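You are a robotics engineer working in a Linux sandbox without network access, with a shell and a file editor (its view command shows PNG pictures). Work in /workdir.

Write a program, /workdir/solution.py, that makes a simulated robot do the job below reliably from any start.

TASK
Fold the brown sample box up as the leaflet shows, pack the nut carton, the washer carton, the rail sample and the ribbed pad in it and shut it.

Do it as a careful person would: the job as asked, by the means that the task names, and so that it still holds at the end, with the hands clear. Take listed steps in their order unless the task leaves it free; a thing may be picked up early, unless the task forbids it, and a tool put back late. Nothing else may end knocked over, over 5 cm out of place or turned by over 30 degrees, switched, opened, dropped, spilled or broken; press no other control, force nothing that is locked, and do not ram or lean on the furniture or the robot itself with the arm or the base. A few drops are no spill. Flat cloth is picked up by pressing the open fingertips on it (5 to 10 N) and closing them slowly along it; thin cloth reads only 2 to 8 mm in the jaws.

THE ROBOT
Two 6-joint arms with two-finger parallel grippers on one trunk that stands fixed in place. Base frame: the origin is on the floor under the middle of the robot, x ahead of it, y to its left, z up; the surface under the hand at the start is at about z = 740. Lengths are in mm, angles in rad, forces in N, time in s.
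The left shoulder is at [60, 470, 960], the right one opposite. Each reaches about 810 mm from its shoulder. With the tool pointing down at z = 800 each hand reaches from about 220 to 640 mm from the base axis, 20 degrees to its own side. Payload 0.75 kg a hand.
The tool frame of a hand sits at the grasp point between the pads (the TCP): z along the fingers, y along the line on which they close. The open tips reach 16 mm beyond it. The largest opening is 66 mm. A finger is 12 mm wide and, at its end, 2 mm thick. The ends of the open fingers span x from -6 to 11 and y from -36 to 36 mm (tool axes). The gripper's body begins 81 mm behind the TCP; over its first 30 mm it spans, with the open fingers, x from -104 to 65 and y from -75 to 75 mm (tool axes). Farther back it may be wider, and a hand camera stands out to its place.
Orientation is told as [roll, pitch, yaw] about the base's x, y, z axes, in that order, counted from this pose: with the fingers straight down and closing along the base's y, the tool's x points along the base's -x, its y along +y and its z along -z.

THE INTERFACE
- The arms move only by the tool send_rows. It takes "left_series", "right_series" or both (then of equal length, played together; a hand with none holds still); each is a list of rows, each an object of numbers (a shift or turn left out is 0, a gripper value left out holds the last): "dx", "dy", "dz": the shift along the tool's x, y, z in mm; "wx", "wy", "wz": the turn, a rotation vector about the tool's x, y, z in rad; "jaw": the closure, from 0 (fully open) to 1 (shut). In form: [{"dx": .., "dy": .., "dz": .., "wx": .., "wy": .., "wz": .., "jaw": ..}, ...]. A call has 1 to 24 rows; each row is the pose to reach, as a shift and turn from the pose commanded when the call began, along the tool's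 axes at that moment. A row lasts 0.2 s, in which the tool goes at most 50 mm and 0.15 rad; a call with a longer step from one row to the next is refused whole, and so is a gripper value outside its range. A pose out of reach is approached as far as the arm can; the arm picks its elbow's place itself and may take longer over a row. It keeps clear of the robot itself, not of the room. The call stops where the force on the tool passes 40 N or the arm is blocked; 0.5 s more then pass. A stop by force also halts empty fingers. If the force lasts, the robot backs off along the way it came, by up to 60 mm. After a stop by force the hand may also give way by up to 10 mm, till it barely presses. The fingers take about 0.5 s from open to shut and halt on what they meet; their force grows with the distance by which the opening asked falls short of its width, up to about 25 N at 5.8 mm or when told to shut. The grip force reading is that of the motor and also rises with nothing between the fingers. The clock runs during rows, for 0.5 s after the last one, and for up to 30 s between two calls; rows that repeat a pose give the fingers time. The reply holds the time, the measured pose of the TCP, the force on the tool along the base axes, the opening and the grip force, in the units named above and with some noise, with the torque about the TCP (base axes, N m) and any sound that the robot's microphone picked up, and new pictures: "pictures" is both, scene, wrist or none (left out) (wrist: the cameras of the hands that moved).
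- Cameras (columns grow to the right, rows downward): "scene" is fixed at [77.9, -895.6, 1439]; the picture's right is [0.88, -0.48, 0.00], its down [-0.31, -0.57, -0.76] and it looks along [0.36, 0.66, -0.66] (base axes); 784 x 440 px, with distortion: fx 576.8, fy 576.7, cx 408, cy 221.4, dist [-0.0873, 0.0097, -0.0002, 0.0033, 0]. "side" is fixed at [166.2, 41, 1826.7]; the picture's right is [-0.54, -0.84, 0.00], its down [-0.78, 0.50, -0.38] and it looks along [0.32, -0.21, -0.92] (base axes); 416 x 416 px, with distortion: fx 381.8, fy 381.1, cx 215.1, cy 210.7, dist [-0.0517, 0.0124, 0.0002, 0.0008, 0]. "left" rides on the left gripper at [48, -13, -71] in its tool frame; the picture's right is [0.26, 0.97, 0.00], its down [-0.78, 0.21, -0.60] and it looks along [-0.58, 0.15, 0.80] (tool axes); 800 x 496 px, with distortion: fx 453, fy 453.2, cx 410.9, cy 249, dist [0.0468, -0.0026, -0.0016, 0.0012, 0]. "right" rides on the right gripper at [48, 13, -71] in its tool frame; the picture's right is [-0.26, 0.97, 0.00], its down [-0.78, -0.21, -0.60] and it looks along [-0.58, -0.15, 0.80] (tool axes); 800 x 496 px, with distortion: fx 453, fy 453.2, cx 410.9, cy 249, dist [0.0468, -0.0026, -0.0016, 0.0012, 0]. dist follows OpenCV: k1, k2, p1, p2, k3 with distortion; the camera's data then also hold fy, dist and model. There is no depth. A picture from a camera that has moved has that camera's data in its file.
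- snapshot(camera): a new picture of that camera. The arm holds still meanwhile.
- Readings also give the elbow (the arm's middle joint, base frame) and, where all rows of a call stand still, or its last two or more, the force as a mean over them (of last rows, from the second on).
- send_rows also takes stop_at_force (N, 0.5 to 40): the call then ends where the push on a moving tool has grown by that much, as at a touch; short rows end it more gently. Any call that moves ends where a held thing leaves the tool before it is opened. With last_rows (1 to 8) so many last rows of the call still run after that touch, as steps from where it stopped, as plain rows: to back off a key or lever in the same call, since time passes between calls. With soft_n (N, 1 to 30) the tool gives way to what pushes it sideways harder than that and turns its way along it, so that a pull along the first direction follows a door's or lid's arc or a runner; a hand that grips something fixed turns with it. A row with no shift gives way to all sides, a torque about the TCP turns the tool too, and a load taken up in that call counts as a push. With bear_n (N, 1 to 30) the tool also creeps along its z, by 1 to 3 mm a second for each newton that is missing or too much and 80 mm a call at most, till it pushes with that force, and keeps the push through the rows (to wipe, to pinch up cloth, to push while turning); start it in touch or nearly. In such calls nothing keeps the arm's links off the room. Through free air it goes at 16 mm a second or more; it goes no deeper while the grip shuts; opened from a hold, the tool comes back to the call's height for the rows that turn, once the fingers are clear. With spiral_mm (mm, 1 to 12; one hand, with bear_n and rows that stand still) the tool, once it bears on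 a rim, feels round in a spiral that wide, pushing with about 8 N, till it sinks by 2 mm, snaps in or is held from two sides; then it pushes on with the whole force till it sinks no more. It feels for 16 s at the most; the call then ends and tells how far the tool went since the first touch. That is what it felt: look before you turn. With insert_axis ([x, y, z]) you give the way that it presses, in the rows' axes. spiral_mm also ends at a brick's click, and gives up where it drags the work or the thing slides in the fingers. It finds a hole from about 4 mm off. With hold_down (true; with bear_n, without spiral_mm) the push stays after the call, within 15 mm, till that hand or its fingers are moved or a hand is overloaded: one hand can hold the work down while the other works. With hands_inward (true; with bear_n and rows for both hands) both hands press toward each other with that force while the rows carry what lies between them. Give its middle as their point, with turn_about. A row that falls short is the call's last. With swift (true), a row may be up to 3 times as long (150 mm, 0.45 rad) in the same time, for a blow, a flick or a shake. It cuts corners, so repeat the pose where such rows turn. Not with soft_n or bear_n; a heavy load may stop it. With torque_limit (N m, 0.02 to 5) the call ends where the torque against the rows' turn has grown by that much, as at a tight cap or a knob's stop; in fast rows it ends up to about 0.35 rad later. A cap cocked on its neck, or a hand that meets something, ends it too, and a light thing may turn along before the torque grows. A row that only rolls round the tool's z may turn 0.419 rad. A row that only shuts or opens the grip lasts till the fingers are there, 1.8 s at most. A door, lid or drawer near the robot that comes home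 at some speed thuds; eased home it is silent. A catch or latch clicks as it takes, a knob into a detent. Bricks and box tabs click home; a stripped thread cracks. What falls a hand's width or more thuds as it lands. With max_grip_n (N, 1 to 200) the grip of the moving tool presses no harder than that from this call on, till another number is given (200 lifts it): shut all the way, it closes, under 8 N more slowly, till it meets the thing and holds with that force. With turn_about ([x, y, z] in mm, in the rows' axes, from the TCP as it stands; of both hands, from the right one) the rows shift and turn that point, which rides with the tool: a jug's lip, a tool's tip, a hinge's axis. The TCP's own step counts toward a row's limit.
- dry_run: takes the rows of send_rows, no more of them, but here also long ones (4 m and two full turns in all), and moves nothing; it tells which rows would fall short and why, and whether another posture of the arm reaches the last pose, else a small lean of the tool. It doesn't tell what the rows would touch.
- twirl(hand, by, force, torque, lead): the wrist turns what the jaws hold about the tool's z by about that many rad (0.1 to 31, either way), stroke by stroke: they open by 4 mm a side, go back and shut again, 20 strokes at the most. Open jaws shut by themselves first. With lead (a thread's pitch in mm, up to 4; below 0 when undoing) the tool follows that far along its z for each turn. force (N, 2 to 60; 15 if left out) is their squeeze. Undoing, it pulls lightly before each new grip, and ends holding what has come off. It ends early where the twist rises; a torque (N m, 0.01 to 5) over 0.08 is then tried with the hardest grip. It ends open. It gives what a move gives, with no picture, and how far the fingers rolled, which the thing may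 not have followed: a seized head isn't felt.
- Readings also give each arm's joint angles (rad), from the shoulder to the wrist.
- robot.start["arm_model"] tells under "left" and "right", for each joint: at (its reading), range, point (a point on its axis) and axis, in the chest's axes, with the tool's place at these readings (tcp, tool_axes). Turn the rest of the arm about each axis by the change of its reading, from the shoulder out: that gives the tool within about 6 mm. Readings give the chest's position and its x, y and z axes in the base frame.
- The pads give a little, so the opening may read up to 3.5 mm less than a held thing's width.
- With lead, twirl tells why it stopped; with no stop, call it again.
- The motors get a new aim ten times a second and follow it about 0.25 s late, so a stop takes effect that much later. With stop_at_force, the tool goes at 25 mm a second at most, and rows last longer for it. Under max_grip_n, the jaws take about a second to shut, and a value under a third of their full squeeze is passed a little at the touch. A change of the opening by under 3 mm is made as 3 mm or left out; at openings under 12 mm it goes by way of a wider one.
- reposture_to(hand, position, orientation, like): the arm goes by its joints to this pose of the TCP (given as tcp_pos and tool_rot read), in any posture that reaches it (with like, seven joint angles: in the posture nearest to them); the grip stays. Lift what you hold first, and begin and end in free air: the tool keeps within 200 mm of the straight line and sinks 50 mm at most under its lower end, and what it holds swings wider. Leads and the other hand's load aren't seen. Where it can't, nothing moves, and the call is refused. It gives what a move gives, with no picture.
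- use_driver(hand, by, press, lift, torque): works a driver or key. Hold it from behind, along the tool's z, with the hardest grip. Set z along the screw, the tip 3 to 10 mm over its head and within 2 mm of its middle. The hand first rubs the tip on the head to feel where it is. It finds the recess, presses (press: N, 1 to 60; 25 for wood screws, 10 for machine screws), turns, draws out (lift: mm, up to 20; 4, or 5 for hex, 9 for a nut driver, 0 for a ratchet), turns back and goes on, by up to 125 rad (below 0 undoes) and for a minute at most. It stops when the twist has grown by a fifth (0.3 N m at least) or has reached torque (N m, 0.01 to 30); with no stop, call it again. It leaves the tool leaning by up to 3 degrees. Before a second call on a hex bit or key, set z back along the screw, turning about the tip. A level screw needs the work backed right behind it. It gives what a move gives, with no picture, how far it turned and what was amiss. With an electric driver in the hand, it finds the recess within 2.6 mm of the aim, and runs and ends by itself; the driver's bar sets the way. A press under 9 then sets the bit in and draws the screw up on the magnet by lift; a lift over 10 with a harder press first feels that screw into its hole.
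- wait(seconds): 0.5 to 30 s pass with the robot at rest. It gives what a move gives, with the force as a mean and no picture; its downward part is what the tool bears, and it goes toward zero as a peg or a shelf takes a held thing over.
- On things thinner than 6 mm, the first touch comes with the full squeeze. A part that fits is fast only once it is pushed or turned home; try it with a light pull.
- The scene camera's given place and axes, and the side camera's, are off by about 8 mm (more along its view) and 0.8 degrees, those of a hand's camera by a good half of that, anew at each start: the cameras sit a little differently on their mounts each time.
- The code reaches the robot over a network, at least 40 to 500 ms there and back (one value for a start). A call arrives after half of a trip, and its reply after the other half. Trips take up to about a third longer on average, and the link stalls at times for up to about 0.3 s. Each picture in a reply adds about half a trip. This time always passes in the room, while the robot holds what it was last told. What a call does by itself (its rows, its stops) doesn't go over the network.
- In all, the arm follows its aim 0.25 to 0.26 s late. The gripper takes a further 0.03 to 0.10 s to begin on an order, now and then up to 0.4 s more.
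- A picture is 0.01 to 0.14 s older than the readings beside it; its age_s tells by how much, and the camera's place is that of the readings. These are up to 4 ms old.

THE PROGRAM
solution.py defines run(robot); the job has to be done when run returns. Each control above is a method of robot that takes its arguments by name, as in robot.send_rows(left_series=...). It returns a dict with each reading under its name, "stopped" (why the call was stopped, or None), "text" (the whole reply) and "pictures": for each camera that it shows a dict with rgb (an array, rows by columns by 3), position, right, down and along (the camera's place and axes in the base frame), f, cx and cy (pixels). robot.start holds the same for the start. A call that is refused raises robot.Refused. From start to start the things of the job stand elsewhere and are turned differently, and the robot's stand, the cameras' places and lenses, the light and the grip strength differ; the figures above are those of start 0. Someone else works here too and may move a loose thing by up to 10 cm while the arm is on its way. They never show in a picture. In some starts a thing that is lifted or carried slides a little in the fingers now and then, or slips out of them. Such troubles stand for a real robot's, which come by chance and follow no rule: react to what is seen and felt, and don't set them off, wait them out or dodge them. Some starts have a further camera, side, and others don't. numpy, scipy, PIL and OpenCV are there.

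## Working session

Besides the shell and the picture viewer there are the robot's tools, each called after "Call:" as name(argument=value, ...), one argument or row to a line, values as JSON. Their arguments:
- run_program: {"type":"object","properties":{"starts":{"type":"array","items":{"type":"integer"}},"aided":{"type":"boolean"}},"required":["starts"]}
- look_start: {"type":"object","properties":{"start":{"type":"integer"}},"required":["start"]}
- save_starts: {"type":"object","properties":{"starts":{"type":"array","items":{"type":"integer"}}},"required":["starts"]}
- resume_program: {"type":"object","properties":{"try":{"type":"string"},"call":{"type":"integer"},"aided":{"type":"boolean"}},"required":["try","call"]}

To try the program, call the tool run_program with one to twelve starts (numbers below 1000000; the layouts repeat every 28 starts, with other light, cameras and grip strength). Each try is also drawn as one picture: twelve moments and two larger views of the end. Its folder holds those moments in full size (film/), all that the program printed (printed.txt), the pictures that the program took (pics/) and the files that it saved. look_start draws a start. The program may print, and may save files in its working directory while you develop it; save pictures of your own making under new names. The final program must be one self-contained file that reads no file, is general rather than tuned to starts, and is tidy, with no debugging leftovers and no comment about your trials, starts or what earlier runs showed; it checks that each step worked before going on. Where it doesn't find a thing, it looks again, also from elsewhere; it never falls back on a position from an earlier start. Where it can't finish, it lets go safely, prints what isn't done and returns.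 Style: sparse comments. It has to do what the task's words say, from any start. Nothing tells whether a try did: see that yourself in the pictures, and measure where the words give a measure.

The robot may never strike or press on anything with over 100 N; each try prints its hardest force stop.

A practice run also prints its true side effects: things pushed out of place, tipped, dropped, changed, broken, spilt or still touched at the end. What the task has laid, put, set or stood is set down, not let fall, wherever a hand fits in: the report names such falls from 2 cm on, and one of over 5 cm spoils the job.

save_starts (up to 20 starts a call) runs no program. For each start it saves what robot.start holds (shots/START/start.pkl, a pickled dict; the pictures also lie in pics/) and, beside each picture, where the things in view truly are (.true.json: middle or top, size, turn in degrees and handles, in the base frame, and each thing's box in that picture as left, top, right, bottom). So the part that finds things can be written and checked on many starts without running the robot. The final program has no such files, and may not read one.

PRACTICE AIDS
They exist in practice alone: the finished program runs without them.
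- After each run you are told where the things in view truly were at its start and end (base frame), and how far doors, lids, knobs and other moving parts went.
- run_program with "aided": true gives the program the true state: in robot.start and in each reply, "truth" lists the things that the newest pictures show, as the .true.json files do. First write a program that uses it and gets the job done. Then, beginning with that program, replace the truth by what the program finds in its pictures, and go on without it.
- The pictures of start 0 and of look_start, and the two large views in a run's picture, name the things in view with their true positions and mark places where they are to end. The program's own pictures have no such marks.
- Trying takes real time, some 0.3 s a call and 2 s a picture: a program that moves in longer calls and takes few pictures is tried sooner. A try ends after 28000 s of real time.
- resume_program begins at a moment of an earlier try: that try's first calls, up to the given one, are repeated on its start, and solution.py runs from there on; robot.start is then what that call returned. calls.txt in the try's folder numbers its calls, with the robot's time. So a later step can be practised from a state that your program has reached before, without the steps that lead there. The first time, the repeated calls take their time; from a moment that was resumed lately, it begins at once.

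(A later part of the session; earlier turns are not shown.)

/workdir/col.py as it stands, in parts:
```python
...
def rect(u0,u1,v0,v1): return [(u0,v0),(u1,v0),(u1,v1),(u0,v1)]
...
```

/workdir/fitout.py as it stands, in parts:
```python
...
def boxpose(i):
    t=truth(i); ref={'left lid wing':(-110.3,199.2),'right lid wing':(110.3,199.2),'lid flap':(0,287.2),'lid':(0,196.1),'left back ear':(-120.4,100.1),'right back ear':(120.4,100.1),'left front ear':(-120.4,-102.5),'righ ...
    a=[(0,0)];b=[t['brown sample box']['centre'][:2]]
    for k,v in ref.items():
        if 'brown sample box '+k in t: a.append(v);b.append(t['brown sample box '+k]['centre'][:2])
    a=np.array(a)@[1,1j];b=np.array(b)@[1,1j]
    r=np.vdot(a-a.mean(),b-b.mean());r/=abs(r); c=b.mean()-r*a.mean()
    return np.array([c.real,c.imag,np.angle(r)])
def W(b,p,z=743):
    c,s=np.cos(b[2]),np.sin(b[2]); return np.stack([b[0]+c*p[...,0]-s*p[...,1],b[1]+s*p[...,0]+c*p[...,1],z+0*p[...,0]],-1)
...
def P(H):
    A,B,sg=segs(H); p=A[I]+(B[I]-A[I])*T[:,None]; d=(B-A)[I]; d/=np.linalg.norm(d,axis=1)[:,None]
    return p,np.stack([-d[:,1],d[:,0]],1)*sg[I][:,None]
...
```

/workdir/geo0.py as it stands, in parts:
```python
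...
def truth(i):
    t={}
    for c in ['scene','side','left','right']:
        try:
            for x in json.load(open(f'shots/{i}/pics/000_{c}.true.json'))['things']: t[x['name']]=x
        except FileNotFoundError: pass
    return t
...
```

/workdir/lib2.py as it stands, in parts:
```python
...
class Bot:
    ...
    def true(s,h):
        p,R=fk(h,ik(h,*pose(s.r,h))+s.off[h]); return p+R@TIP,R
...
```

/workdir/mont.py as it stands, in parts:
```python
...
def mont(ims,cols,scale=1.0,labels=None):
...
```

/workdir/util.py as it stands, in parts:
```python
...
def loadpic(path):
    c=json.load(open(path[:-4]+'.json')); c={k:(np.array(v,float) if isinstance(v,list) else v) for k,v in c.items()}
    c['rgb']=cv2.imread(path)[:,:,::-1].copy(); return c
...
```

View /workdir/runs/042_start24/film.png

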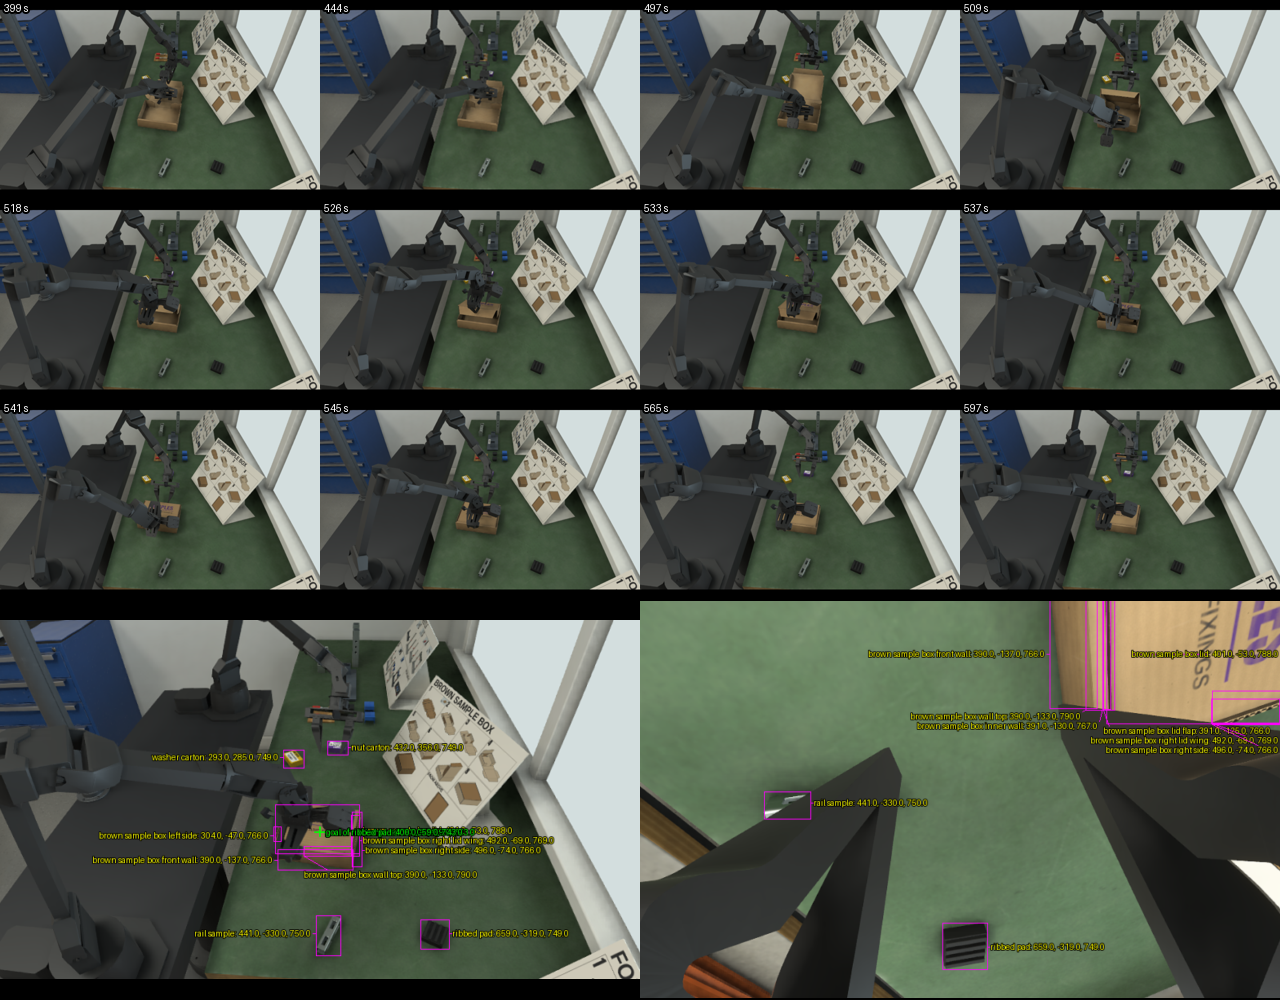

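```bash
cd /workdir; cp exp.py exp_b.py; cat geo0.py util.py mont.py; echo -----; cat fitout.py; echo ----; cat fitcal3.py; echo ---; cat fitfing.py
```

```text
import json,numpy as np,collections
def truth(i):
    t={}
    for c in ['scene','side','left','right']:
        try:
            for x in json.load(open(f'shots/{i}/pics/000_{c}.true.json'))['things']: t[x['name']]=x
        except FileNotFoundError: pass
    return t
if __name__=='__main__':
  acc=collections.defaultdict(list)
  for i in range(28):
    t=truth(i); b=t['brown sample box']; c=np.array(b['centre'][:2])
    a=np.radians(b['yaw'])
    if 'brown sample box lid' in t and 'brown sample box inner wall' in t:
        d=np.array(t['brown sample box lid']['centre'][:2])-np.array(t['brown sample box inner wall']['centre'][:2]); a=np.arctan2(d[1],d[0])-np.pi/2
    R=np.array([[np.cos(a),np.sin(a)],[-np.sin(a),np.cos(a)]])
    for n,x in t.items():
        if n.startswith('brown') and 'pivot' in x:
            acc[n].append(np.r_[R@(x['centre'][:2]-c),R@(x['pivot'][:2]-c),x['pivot'][2],R@(x['handles'][0][:2]-c) if 'handles' in x else [0,0],R@x['axis'][:2],x['now']])
  np.set_printoptions(precision=1,suppress=True,linewidth=200)
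  for n,v in acc.items(): print(n[17:].ljust(18),len(v),np.mean(v,0),np.std(v,0).max().round(1))
import json,numpy as np,cv2,pickle
from mont import mont
def loadpic(path):
    c=json.load(open(path[:-4]+'.json')); c={k:(np.array(v,float) if isinstance(v,list) else v) for k,v in c.items()}
    c['rgb']=cv2.imread(path)[:,:,::-1].copy(); return c
def proj(c,P):
    P=np.asarray(P,float); d=P-c['position']
    x=d@c['right'];y=d@c['down'];z=d@c['along']; x=x/z;y=y/z
    k1,k2,p1,p2,k3=c['dist']; r2=x*x+y*y; g=1+k1*r2+k2*r2*r2
    return np.stack([c['cx']+c['f']*(x*g+2*p1*x*y+p2*(r2+2*x*x)),c['cy']+c['fy']*(y*g+p1*(r2+2*y*y)+2*p2*x*y)],-1)
def rect(c,ctr,yaw,ur,vr,s,z=743):
    u,v=np.meshgrid(np.arange(ur[0],ur[1],1/s),np.arange(vr[1],vr[0],-1/s))
    P=np.stack([ctr[0]+u*np.cos(yaw)-v*np.sin(yaw),ctr[1]+u*np.sin(yaw)+v*np.cos(yaw),z+0*u],-1)
    q=proj(c,P).astype(np.float32)
    return cv2.remap(c['rgb'][:,:,::-1].copy(),q[...,0],q[...,1],cv2.INTER_CUBIC)
import cv2,numpy as np,sys
def mont(ims,cols,scale=1.0,labels=None):
    ims=[cv2.resize(i,None,fx=scale,fy=scale,interpolation=cv2.INTER_AREA) for i in ims]
    h=max(i.shape[0] for i in ims); w=max(i.shape[1] for i in ims)
    rows=(len(ims)+cols-1)//cols
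    o=np.zeros((rows*h,cols*w,3),np.uint8)
    for k,i in enumerate(ims):
        i=i.copy()
        if labels: cv2.putText(i,str(labels[k]),(3,16),0,0.55,(0,255,255),2)
        o[k//cols*h:k//cols*h+i.shape[0],k%cols*w:k%cols*w+i.shape[1]]=i
    return o
-----
from util import *
from geo0 import truth
from scipy.spatial.transform import Rotation as Rot
from scipy.optimize import least_squares
from scipy.ndimage import map_coordinates
import glob
H=np.array([(75,307),(85,268),(92,267.6),(92.5,261),(130,246),(130,175),(118,150),(102,134),(92,129),
 (99,127),(132,127),(142,105),(142,73.3),(145,73.3),(145,-73.3),(142,-73.3),(142,-110),(132,-132),(99,-132),
 (92,-132),(92,-176),(69,-176),(69,-179),(37,-179),(37,-176),(0,-176)],float)
def segs(H):
    S=[(i,i+1) for i in range(len(H)-1) if i not in (8,18)]
    A=[];B=[]
    for s in (1,-1):
        m=np.array([s,1])
        for i,j in S: A.append(H[i]*m);B.append(H[j]*m)
        A.append(np.array([0,H[0,1]]));B.append(H[0]*m)
    n=len(A)//2
    return np.array(A),np.array(B),np.r_[np.ones(n),-np.ones(n)]
def boxpose(i):
    t=truth(i); ref={'left lid wing':(-110.3,199.2),'right lid wing':(110.3,199.2),'lid flap':(0,287.2),'lid':(0,196.1),'left back ear':(-120.4,100.1),'right back ear':(120.4,100.1),'left front ear':(-120.4,-102.5),'right front ear':(120.4,-102.5),'back wall':(0,100.7),'left side':(-120.6,0),'right side':(120.6,0),'wall top':(0,-128.1),'front wall':(0,-100.7),'inner wall':(0,-155)}
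    a=[(0,0)];b=[t['brown sample box']['centre'][:2]]
    for k,v in ref.items():
        if 'brown sample box '+k in t: a.append(v);b.append(t['brown sample box '+k]['centre'][:2])
    a=np.array(a)@[1,1j];b=np.array(b)@[1,1j]
    r=np.vdot(a-a.mean(),b-b.mean());r/=abs(r); c=b.mean()-r*a.mean()
    return np.array([c.real,c.imag,np.angle(r)])
def W(b,p,z=743):
    c,s=np.cos(b[2]),np.sin(b[2]); return np.stack([b[0]+c*p[...,0]-s*p[...,1],b[1]+s*p[...,0]+c*p[...,1],z+0*p[...,0]],-1)
def cam2(c,x):
    c=dict(c); R=Rot.from_rotvec(x[3:]).as_matrix()
    c['position']=c['position']+x[:3]
    for k in ('right','down','along'): c[k]=R@c[k]
    return c
def pts(H,step=5):
    A,B,sg=segs(H); I=[];T=[]
    for k in range(len(A)):
        L=np.linalg.norm(B[k]-A[k]); n=int(L/step)
        if L<6: continue
        for t in np.linspace(2.5/L,1-2.5/L,max(n,2)): I.append(k);T.append(t)
    return np.array(I),np.array(T)
I,T=pts(H)
def P(H):
    A,B,sg=segs(H); p=A[I]+(B[I]-A[I])*T[:,None]; d=(B-A)[I]; d/=np.linalg.norm(d,axis=1)[:,None]
    return p,np.stack([-d[:,1],d[:,0]],1)*sg[I][:,None]
def match(c,b,H,rng):
    p,n=P(H); q=proj(c,W(b,p)); q2=proj(c,W(b,p+np.stack([-n[:,1],n[:,0]],1))); qn=proj(c,W(b,p+n))-q
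    t=q2-q; t/=np.linalg.norm(t,axis=1)[:,None]; m=np.stack([-t[:,1],t[:,0]],1); m*=np.sign((m*qn).sum(1))[:,None]
    s=np.arange(-rng-5,rng+5.1,0.5); g=q[:,None]+m[:,None]*s[None,:,None]
    f=c['rgb'].astype(float); v=np.stack([map_coordinates(f[...,k],[g[...,1],g[...,0]],order=1,cval=np.nan) for k in range(3)],-1)
    rg=(v[...,0]-v[...,1])/(v.sum(-1)+1); r=v[...,0]
    gr=r[:,6:-14]-r[:,10:-10]; gr=r[:,8:-12]-r[:,12:-8]
    ok=(rg[:,:-20]>0.025)&(rg[:,20:]<-0.03)
    gr=np.where(ok,gr,0); gr=np.nan_to_num(gr); k=gr.argmax(1); good=(gr.max(1)>15)&((W(b,p)-c['position'])@c['along']>50)
    return good,q+m*s[10:-10][k][:,None],m
if __name__=='__main__':
  data=[]
  for i in range(28):
    b=boxpose(i)
    for h in ('left','right'):
        c=loadpic(f'shots/{i}/pics/000_{h}.png'); x=np.zeros(6)
        for rng in (45,30,20,10,5,4):
            g,q,m=match(cam2(c,x),b,H,rng)
            if g.sum()<30: break
            p=W(b,P(H)[0])[g]
            x=least_squares(lambda x:np.r_[((proj(cam2(c,x),p)-q[g])*m[g]).sum(1),x[:3]/10,x[3:]/0.1],x,loss='cauchy',f_scale=rng/4,x_scale=[1,1,1,.003,.003,.003]).x
        if g.sum()>=90: data.append([i,h,c,b,x])
  for it in range(4):
    M=[match(cam2(c,x),b,H,5) for i,h,c,b,x,*_ in data]
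    def f(h):
        p=P(h.reshape(-1,2))[0]
        return np.concatenate([((proj(cam2(d[2],d[4]),W(d[3],p[g]))-q[g])*m[g]).sum(1) for d,(g,q,m) in zip(data,M)]+[(h-H.ravel())*0.3])
    H=least_squares(f,H.ravel(),loss='soft_l1').x.reshape(-1,2)
    H[:,0]*=144.9/H[13:15,0].mean(); 
    for d,(g,q,m) in zip(data,M):
        p=W(d[3],P(H)[0])[g]
        r=least_squares(lambda x:np.r_[((proj(cam2(d[2],x),p)-q[g])*m[g]).sum(1),x[:3]/10,x[3:]/0.1],d[4],loss='cauchy',x_scale=[1,1,1,.003,.003,.003]); d[4]=r.x; d[5:]=[g.sum(),np.median(abs(r.fun))]
  np.set_printoptions(precision=1,suppress=True,linewidth=200)
  print(H.round(1).tolist())
  for i,h,c,b,x,n,e in data:
    s=pickle.load(open(f'shots/{i}/start.pkl','rb')); t=np.array(s[h+'_tcp_pos'])
    tt=c['position']+x[:3]+Rot.from_rotvec(x[3:]).apply(t-c['position'])
    print(i,h,n,round(e,2),'cam',x[:3],np.degrees(x[3:]),'tcp err',tt-t)
----
from fitout import *
from lib0 import *
np.set_printoptions(precision=4,suppress=True,linewidth=200)
out=pickle.load(open('cal.pkl','rb'))
M={(22,'left'):[-1.44,2.81,1.37,-0.22,-0.38,-0.54],(22,'right'):[1.83,-3.98,2.76,-0.02,-0.14,0.02],(24,'left'):[-0.94,-0.85,3.56,-0.28,0.16,-0.3],(24,'right'):[2.31,-1.94,-4.36,-0.17,0.18,-0.03]}
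for (st,h),DD in out.items():
    s=SG[h]; x=np.array(M[st,h]); Rm=rv(np.radians(x[3:]))@np.array([[-.256*s,.9667,0],[-.7759,-.2054*s,-.5965],[-.5766,-.1527*s,.8026]]).T; pm=np.array([48.1,12.6*s,-70.5-2.2])+x[:3]
    sig=np.r_[[.05]*6,[2]*3,[.004]*3]
    def f(th):
        r=[]
        for D in DD:
            q=ik(h,*pose(D['l'],h)); p,R,_,_=fk(h,q+th[:6]); c=dict(D['c']); c['position']=p+R@(pm+th[6:9]); c['right'],c['down'],c['along']=(R@rv(th[9:])@Rm).T
            r.append(((proj(c,D['p'])-D['q'])*D['m']).sum(1)*0.3)
        return np.concatenate(r+[th/sig])
    r=least_squares(f,np.zeros(12),loss='soft_l1',x_scale=sig); print(st,h,round(r.cost),r.x.round(4).tolist())
---
from fitout import *
from lib0 import *
np.set_printoptions(precision=2,suppress=True,linewidth=200)
def hcam(h,c,x):
    s=SG[h]; c=dict(c); R=rv(x[3:])
    c.update(position=np.array([48.1,12.6*s,-70.5])+x[:3],right=R@[-.256*s,.9667,0],down=R@[-.7759,-.2054*s,-.5965],along=R@[-.5766,-.1527*s,.8026]); return c
V=(np.array([[-27.15, 4.83, -50.81], [-22.67, -0.12, 2.3], [-12.95, 0.23, 5.79], [-12.11, 1.98, 3.23], [3.22, 15.34, -27.07]])-[48.1,0,-70.5])@Ry(np.radians(15)).T+[48.1,0,-70.5]
def FP(V,w):
    p=[];d=[];sg=[]
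    for s in (1,-1):
        U=(V+[0,w/2,0])*[1,s,1]
        for a,b,n in ((0,1,14),(1,2,8),(3,4,14)):
            t=np.linspace(.12,.88,n)[:,None]; p+=list(U[a]+(U[b]-U[a])*t); d+=[(U[b]-U[a])/np.linalg.norm(U[b]-U[a])]*n; sg+=[s]*n
    return np.array(p),np.array(d),np.array(sg)
def fm(c,V,w,rng):
    p,d,sg=FP(V,w); q=proj(c,p); t=proj(c,p+d)-q; t/=np.linalg.norm(t,axis=1)[:,None]; m=np.stack([t[:,1],-t[:,0]],1)*sg[:,None]
    s=np.arange(-rng-2,rng+2.1,.5); g=q[:,None]+m[:,None]*s[None,:,None]
    f=c['rgb'].astype(float); f=f[...,0]*1.5-f[...,2]
    v=map_coordinates(f,[g[...,1],g[...,0]],order=1,mode='nearest'); gr=v[:,6:-2]-v[:,2:-6]; k=gr.argmax(1)
    return gr.max(1)>25,q+m*s[4:-4][k][:,None],m
D=[]
for st in range(28):
    for h in SG: D.append([st,h,[(loadpic(f'shots/{st}/pics/000_{h}.png'),66)],np.zeros(6)])
for st in (22,24):
    d=f'runs/004_start{st}'; log=pickle.load(open(d+'/log.pkl','rb'))
    for h in SG:
        fs=sorted(glob.glob(d+f'/pics/*_{h}.png')); L=[l for l in log if h in l['pictures']]
        D[st*2+(h=='right')][2]+=[(loadpic(f),l[h+'_gripper_width']) for f,l in list(zip(fs,L))[8:16]]
sig=np.array([3,3,3,.005,.005,.005])
def res(d,V,x,M): return np.concatenate([((proj(hcam(d[1],c,x),FP(V,w)[0][g])-q[g])*m[g]).sum(1) for (c,w),(g,q,m) in zip(d[2],M)])
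for it,rng in enumerate((40,30,20,12,8,5,4,3,3,3)):
    MM=[]
    for d in D:
        M=[fm(hcam(d[1],c,d[3]),V,w,rng) for c,w in d[2]]; MM.append(M)
        r=least_squares(lambda x:np.r_[res(d,V,x,M),x/sig],d[3],loss='cauchy',f_scale=max(rng/5,.6),x_scale=sig); d[3]=r.x; d[4:]=[(abs(r.fun[:-6])<1).mean(),(abs(r.fun[:-6])<1).sum()]
    if it>=1:
        G=[(d,M) for d,M in zip(D,MM) if d[5]>(20 if it<5 else 35)]
        V0=V.copy(); V=least_squares(lambda v:np.concatenate([res(d,v.reshape(-1,3),d[3],M) for d,M in G]+[(v-V0.ravel())*.5]),V.ravel(),loss='cauchy',f_scale=max(rng/5,.6)).x.reshape(-1,3)
        Rg=Ry(-np.mean([d[3][4] for d,M in G])); c0=np.array([48.1,0,-70.5]); V=(V-c0)@Rg.T+c0
        for d in D: d[3][:3]=Rg@d[3][:3]; d[3][3:]=lg(Rg@rv(d[3][3:]))
        mean=np.mean([d[3][:3] for d,M in G],0)*[1,0,1]; V-=mean
        for d in D: d[3][:3]-=mean
print(V.round(2).tolist(),len(G),np.std([d[3] for d,M in G],0))
for d in D[:4]+D[44:50]: print(d[0],d[1],d[3][:3],np.degrees(d[3][3:]),d[4:])
```

```bash
cd /workdir; cat > lay.py <<'E'
from fitout import *
import sys
H=np.array([[75.2,306.9],[86.9,267.8],[92.2,267.6],[92.4,260.6],[131.6,245.2],[131.6,174.1],[117.4,148.2],[104.6,135.0],[91.9,130.5],[99.4,128.6],[132.4,128.6],[142.4,108.7],[142.4,73.3],[144.9,73.3],[144.9,-73.3],[143,-73.3],[143,-111.8],[133,-131.8],[99.5,-131.8],[93,-132],[92,-176.1],[0,-176.1]])
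OUT=np.vstack([H,H[::-1]*[-1,1]])
ims=[]
for i in range(28):
    t=truth(i); b=boxpose(i); row=f'{i:2d} box {b[0]:.0f},{b[1]:.0f},{np.degrees(b[2]):.0f}'
    for n in ('nut carton','washer carton','rail sample','ribbed pad'):
        if n not in t: row+=' | -'; continue
        c=t[n]['centre']; d=np.array(c[:2])-[60,470*np.sign(c[1])]; a=(t[n]['yaw']-np.degrees(np.arctan2(d[1],d[0]))+90)%180-90
        row+=f' | {n[:3]} {c[0]:.0f},{c[1]:.0f} d{np.linalg.norm(d):.0f} a{a:.0f}'
    print(row)
    import os
    c=loadpic(f'shots/{i}/pics/000_side.png' if os.path.exists(f'shots/{i}/pics/000_side.png') else f'shots/{i}/pics/000_scene.png')
    s=.3; im=rect(c,(0,0),-np.pi/2,(-600,600),(100,900),s,740)
    px=lambda P:np.stack([(600-P[...,1])*s,(900-P[...,0])*s],-1).round().astype(np.int32)
    rev=abs(b[2])>2
    cv2.polylines(im,[px(W(np.array([402,45,np.radians(188)]) if rev else np.array([402,-45,np.radians(-8)]),OUT))],True,(255,255,0))
    for n in ('nut carton','washer carton','rail sample','ribbed pad'):
        if n in t: cv2.circle(im,tuple(map(int,px(np.array(t[n]['centre'])))),10,(0,0,255))
    ims.append(im)
cv2.imwrite('v/m.png',mont(ims,5,1,list(range(28))))
print(set(n for i in range(28) for n in truth(i) if not n.startswith('brown')))
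E
python3 lay.py
```

```text
 0 box 525,-217,9 | nut 461,194 d487 a63 | was 630,160 d649 a32 | rai 594,-459 d534 a69 | rib 308,-489 d249 a12
 1 box 460,-121,16 | nut 544,323 d506 a32 | was 658,238 d641 a48 | rai 714,-398 d658 a-88 | rib 451,-405 d396 a86
 2 box 441,-92,28 | nut 297,236 d333 a-33 | was 601,251 d584 a2 | rai 302,-297 d297 a-78 | rib 562,-405 d506 a-66
 3 box 390,-62,6 | nut 319,375 d276 a-50 | was 584,323 d544 a-12 | rai 486,-370 d438 a62 | rib 588,-308 d552 a74
 4 box 463,-226,14 | nut 635,306 d598 a-48 | was 329,159 d411 a30 | rai 354,-466 d294 a-7 | rib 532,-494 d473 a27
 5 box 362,-121,9 | nut 423,237 d431 a-63 | was 543,234 d538 a27 | rai 424,-364 d379 a11 | rib 515,-359 d468 a-3
 6 box 395,54,-161 | nut 394,311 d370 a-30 | was 544,268 d524 a-55 | rai 280,-317 d268 a36 | rib 676,-353 d627 a42
 7 box 346,-161,-0 | nut 545,228 d542 a47 | was 404,347 d365 a-69 | rai 376,-385 d327 a82 | rib 545,-321 d507 a-16
 8 box 396,34,13 | nut 561,354 d514 a53 | was 450,396 d397 a-71 | rai 393,-331 d361 a-28 | rib 591,-336 d548 a-9
 9 box 368,-15,30 | nut 570,212 d572 a-57 | was 452,323 d419 a83 | rai 403,-355 d362 a-71 | rib 601,-263 d579 a-18
10 box 419,-126,2 | nut 635,244 d618 a-29 | was 436,244 d439 a34 | rai 662,-346 d615 a-39 | rib 541,-360 d493 a-76
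11 box 428,-189,-17 | nut 355,132 d449 a41 | was 482,213 d494 a79 | rai 307,-397 d258 a40 | rib 760,-336 d713 a16
12 box 420,-125,-20 | nut 431,298 d409 a-59 | was 438,410 d383 a17 | rai 574,-359 d526 a21 | rib 483,-395 d430 a48
13 box 439,-20,-6 | nut 444,424 d387 a49 | was 607,364 d557 a-20 | rai 484,-284 d463 a18 | rib 621,-373 d569 a3
14 box 422,-78,24 | nut 563,189 d576 a-61 | was 479,245 d476 a15 | rai 571,-382 d519 a4 | rib 446,-411 d390 a50
15 box 409,-120,3 | nut 449,279 d433 a66 | was 594,213 d593 a26 | rai 354,-354 d316 a-46 | rib 558,-402 d503 a31
16 box 376,-80,31 | nut 307,253 d329 a-9 | was 523,269 d505 a-59 | rai 304,-340 d276 a10 | rib 540,-375 d489 a-2
17 box 433,-69,13 | nut 297,290 d298 a-10 | was 631,256 d610 a41 | rai 353,-321 d329 a8 | rib 526,-329 d487 a78
18 box 445,13,-13 | nut 370,394 d319 a-88 | was 457,367 d410 a-44 | rai 542,-270 d522 a-51 | rib 573,-351 d527 a74
19 box 380,-118,159 | nut 382,148 d455 a80 | was 324,278 d326 a79 | rai 537,-373 d487 a-76 | rib 436,-452 d376 a66
20 box 396,-31,9 | nut 701,294 d665 a-69 | was 557,275 d534 a-61 | rai 384,-423 d327 a-4 | rib 555,-273 d533 a29
21 box 354,-187,38 | nut 587,223 d582 a82 | was 471,313 d440 a29 | rai 333,-471 d273 a-50 | rib 516,-478 d456 a-61
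22 box 391,-27,-1 | nut 401,390 d350 a-61 | was 616,335 d572 a-45 | rai 299,-327 d279 a45 | rib 593,-235 d583 a-69
23 box 427,13,36 | nut 413,371 d367 a63 | was 578,340 d534 a87 | rai 678,-265 d651 a29 | rib 521,-248 d512 a-24
24 box 402,-45,-8 | nut 432,356 d389 a9 | was 293,285 d298 a-21 | rai 441,-330 d406 a49 | rib 659,-319 d618 a-40
25 box 452,12,-16 | nut 569,337 d526 a-7 | was 329,338 d300 a-3 | rai 564,-270 d542 a-53 | rib 464,-322 d430 a-84
26 box 415,-32,32 | nut 579,363 d530 a-52 | was 410,302 d388 a-44 | rai 505,-317 d471 a-42 | rib 516,-414 d459 a-62
27 box 404,-105,-26 | nut 320,334 d293 a-74 | was 530,357 d483 a-11 | rai 360,-376 d314 a1 | rib 613,-315 d574 a-11
{'trestle foot', 'rail sample', 'washer carton', 'leaflet', 'post cap', 'nut carton', 'ribbed pad', 'trestle post'}
```

View /workdir/v/m.png

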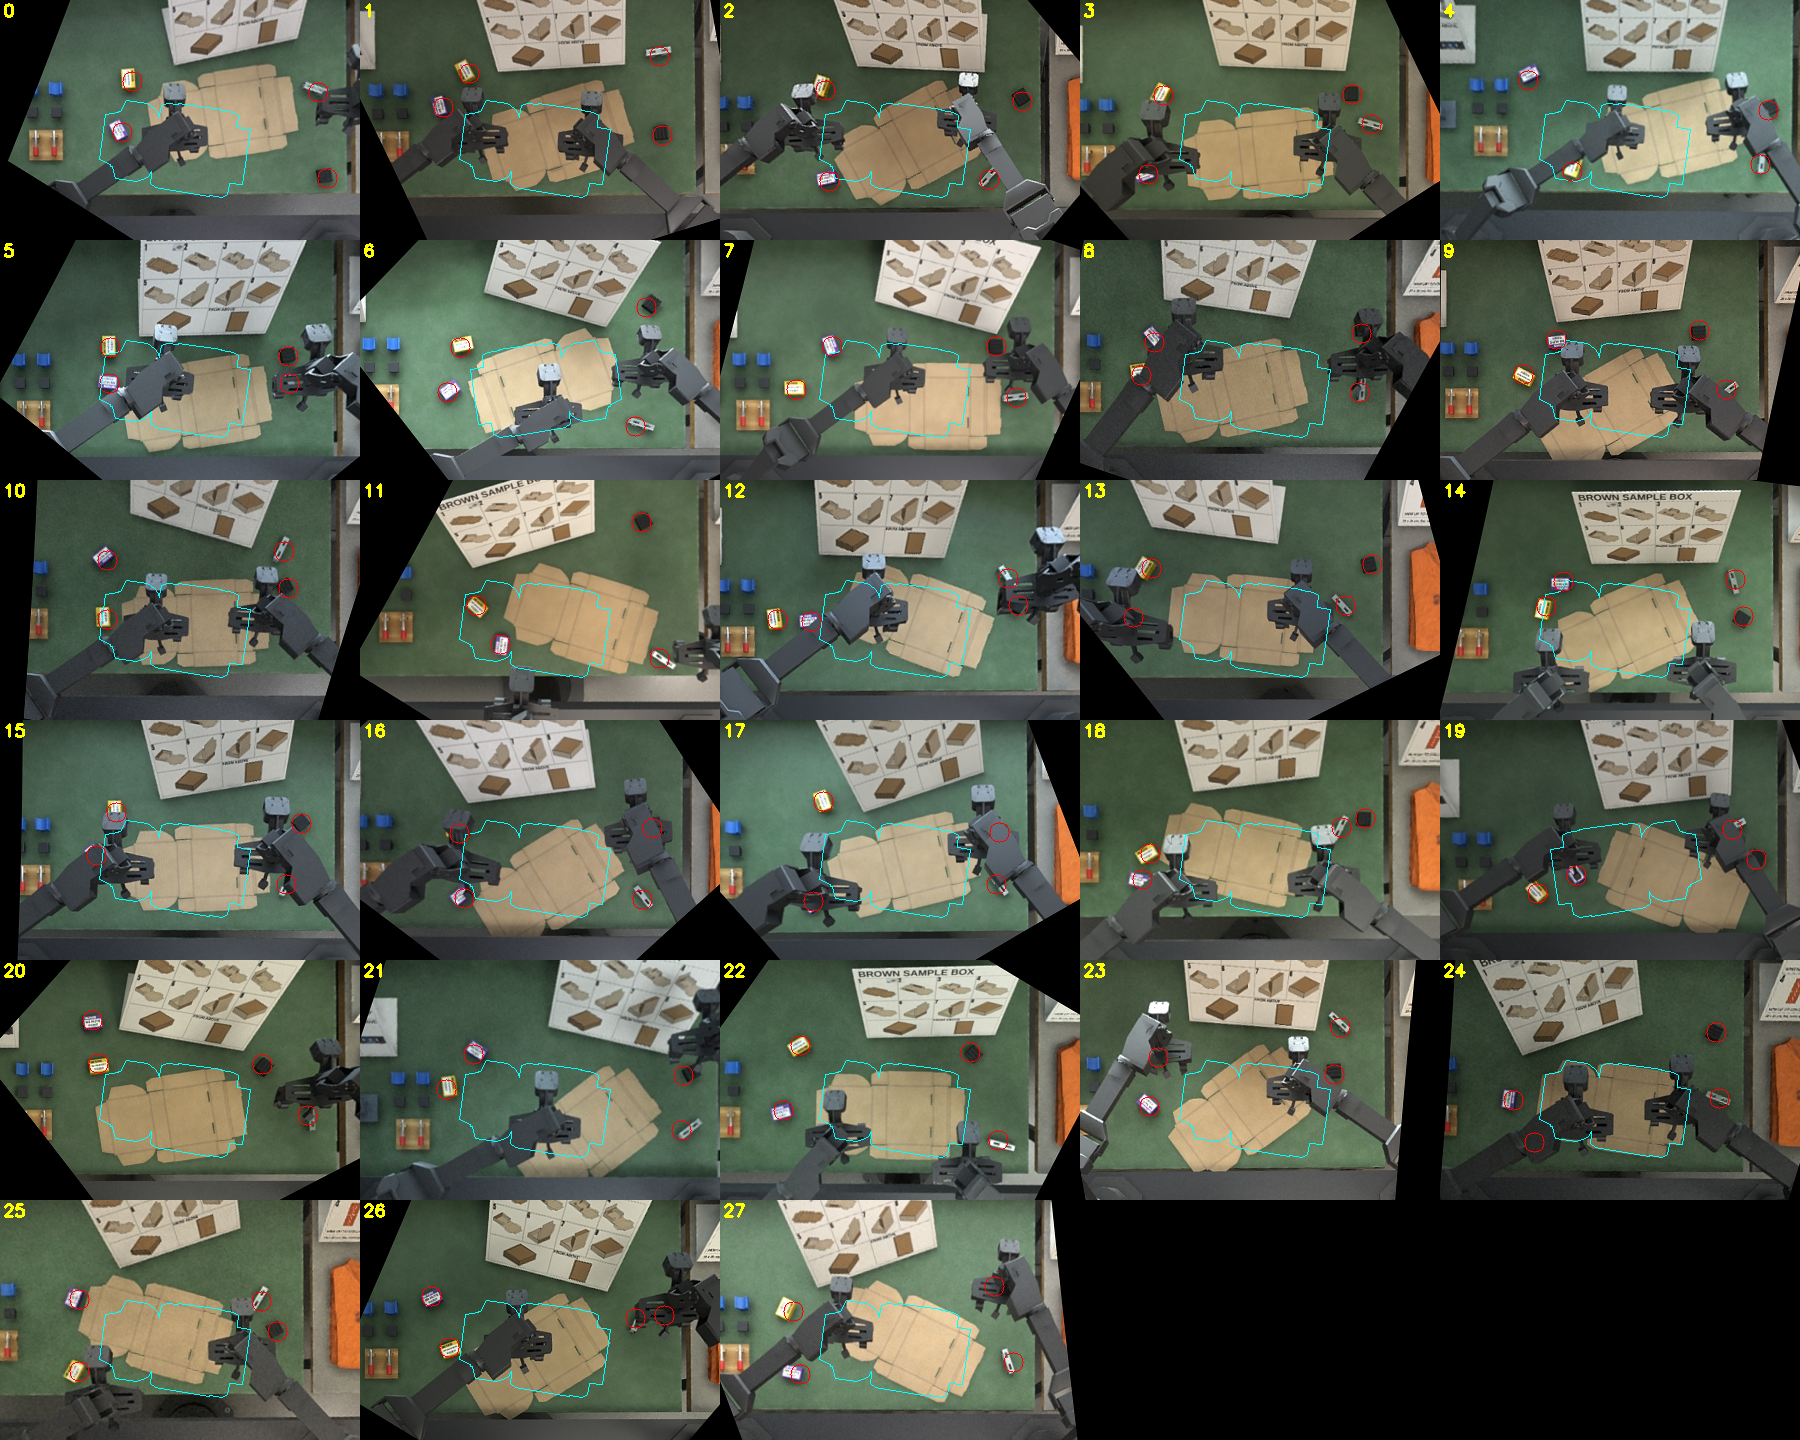

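```bash
cd /workdir; python3 - <<'E'
from util import *
from geo0 import truth
import glob
best=[]
for f in glob.glob('shots/*/pics/000_scene.true.json')+glob.glob('shots/*/pics/000_left.true.json')+glob.glob('shots/*/pics/000_right.true.json'):
    for x in json.load(open(f))['things']:
        if x['name']=='leaflet':
            b=x.get('box') or x.get('picture_box') or [v for k,v in x.items() if isinstance(v,list) and len(v)==4][0]
            best.append(((b[2]-b[0])*(b[3]-b[1]),f,b,x))
best.sort(key=lambda x:-x[0]); print(best[0][3]); 
for b in best[:8]: print(b[:3])
for i in range(28):
    x=truth(i).get('leaflet'); print(i,x and (x.get('centre'),x.get('yaw'),x.get('size')),end='; ')
E
```

```text
Traceback (most recent call last):
  File "<stdin>", line 8, in <module>
IndexError: list index out of range
```

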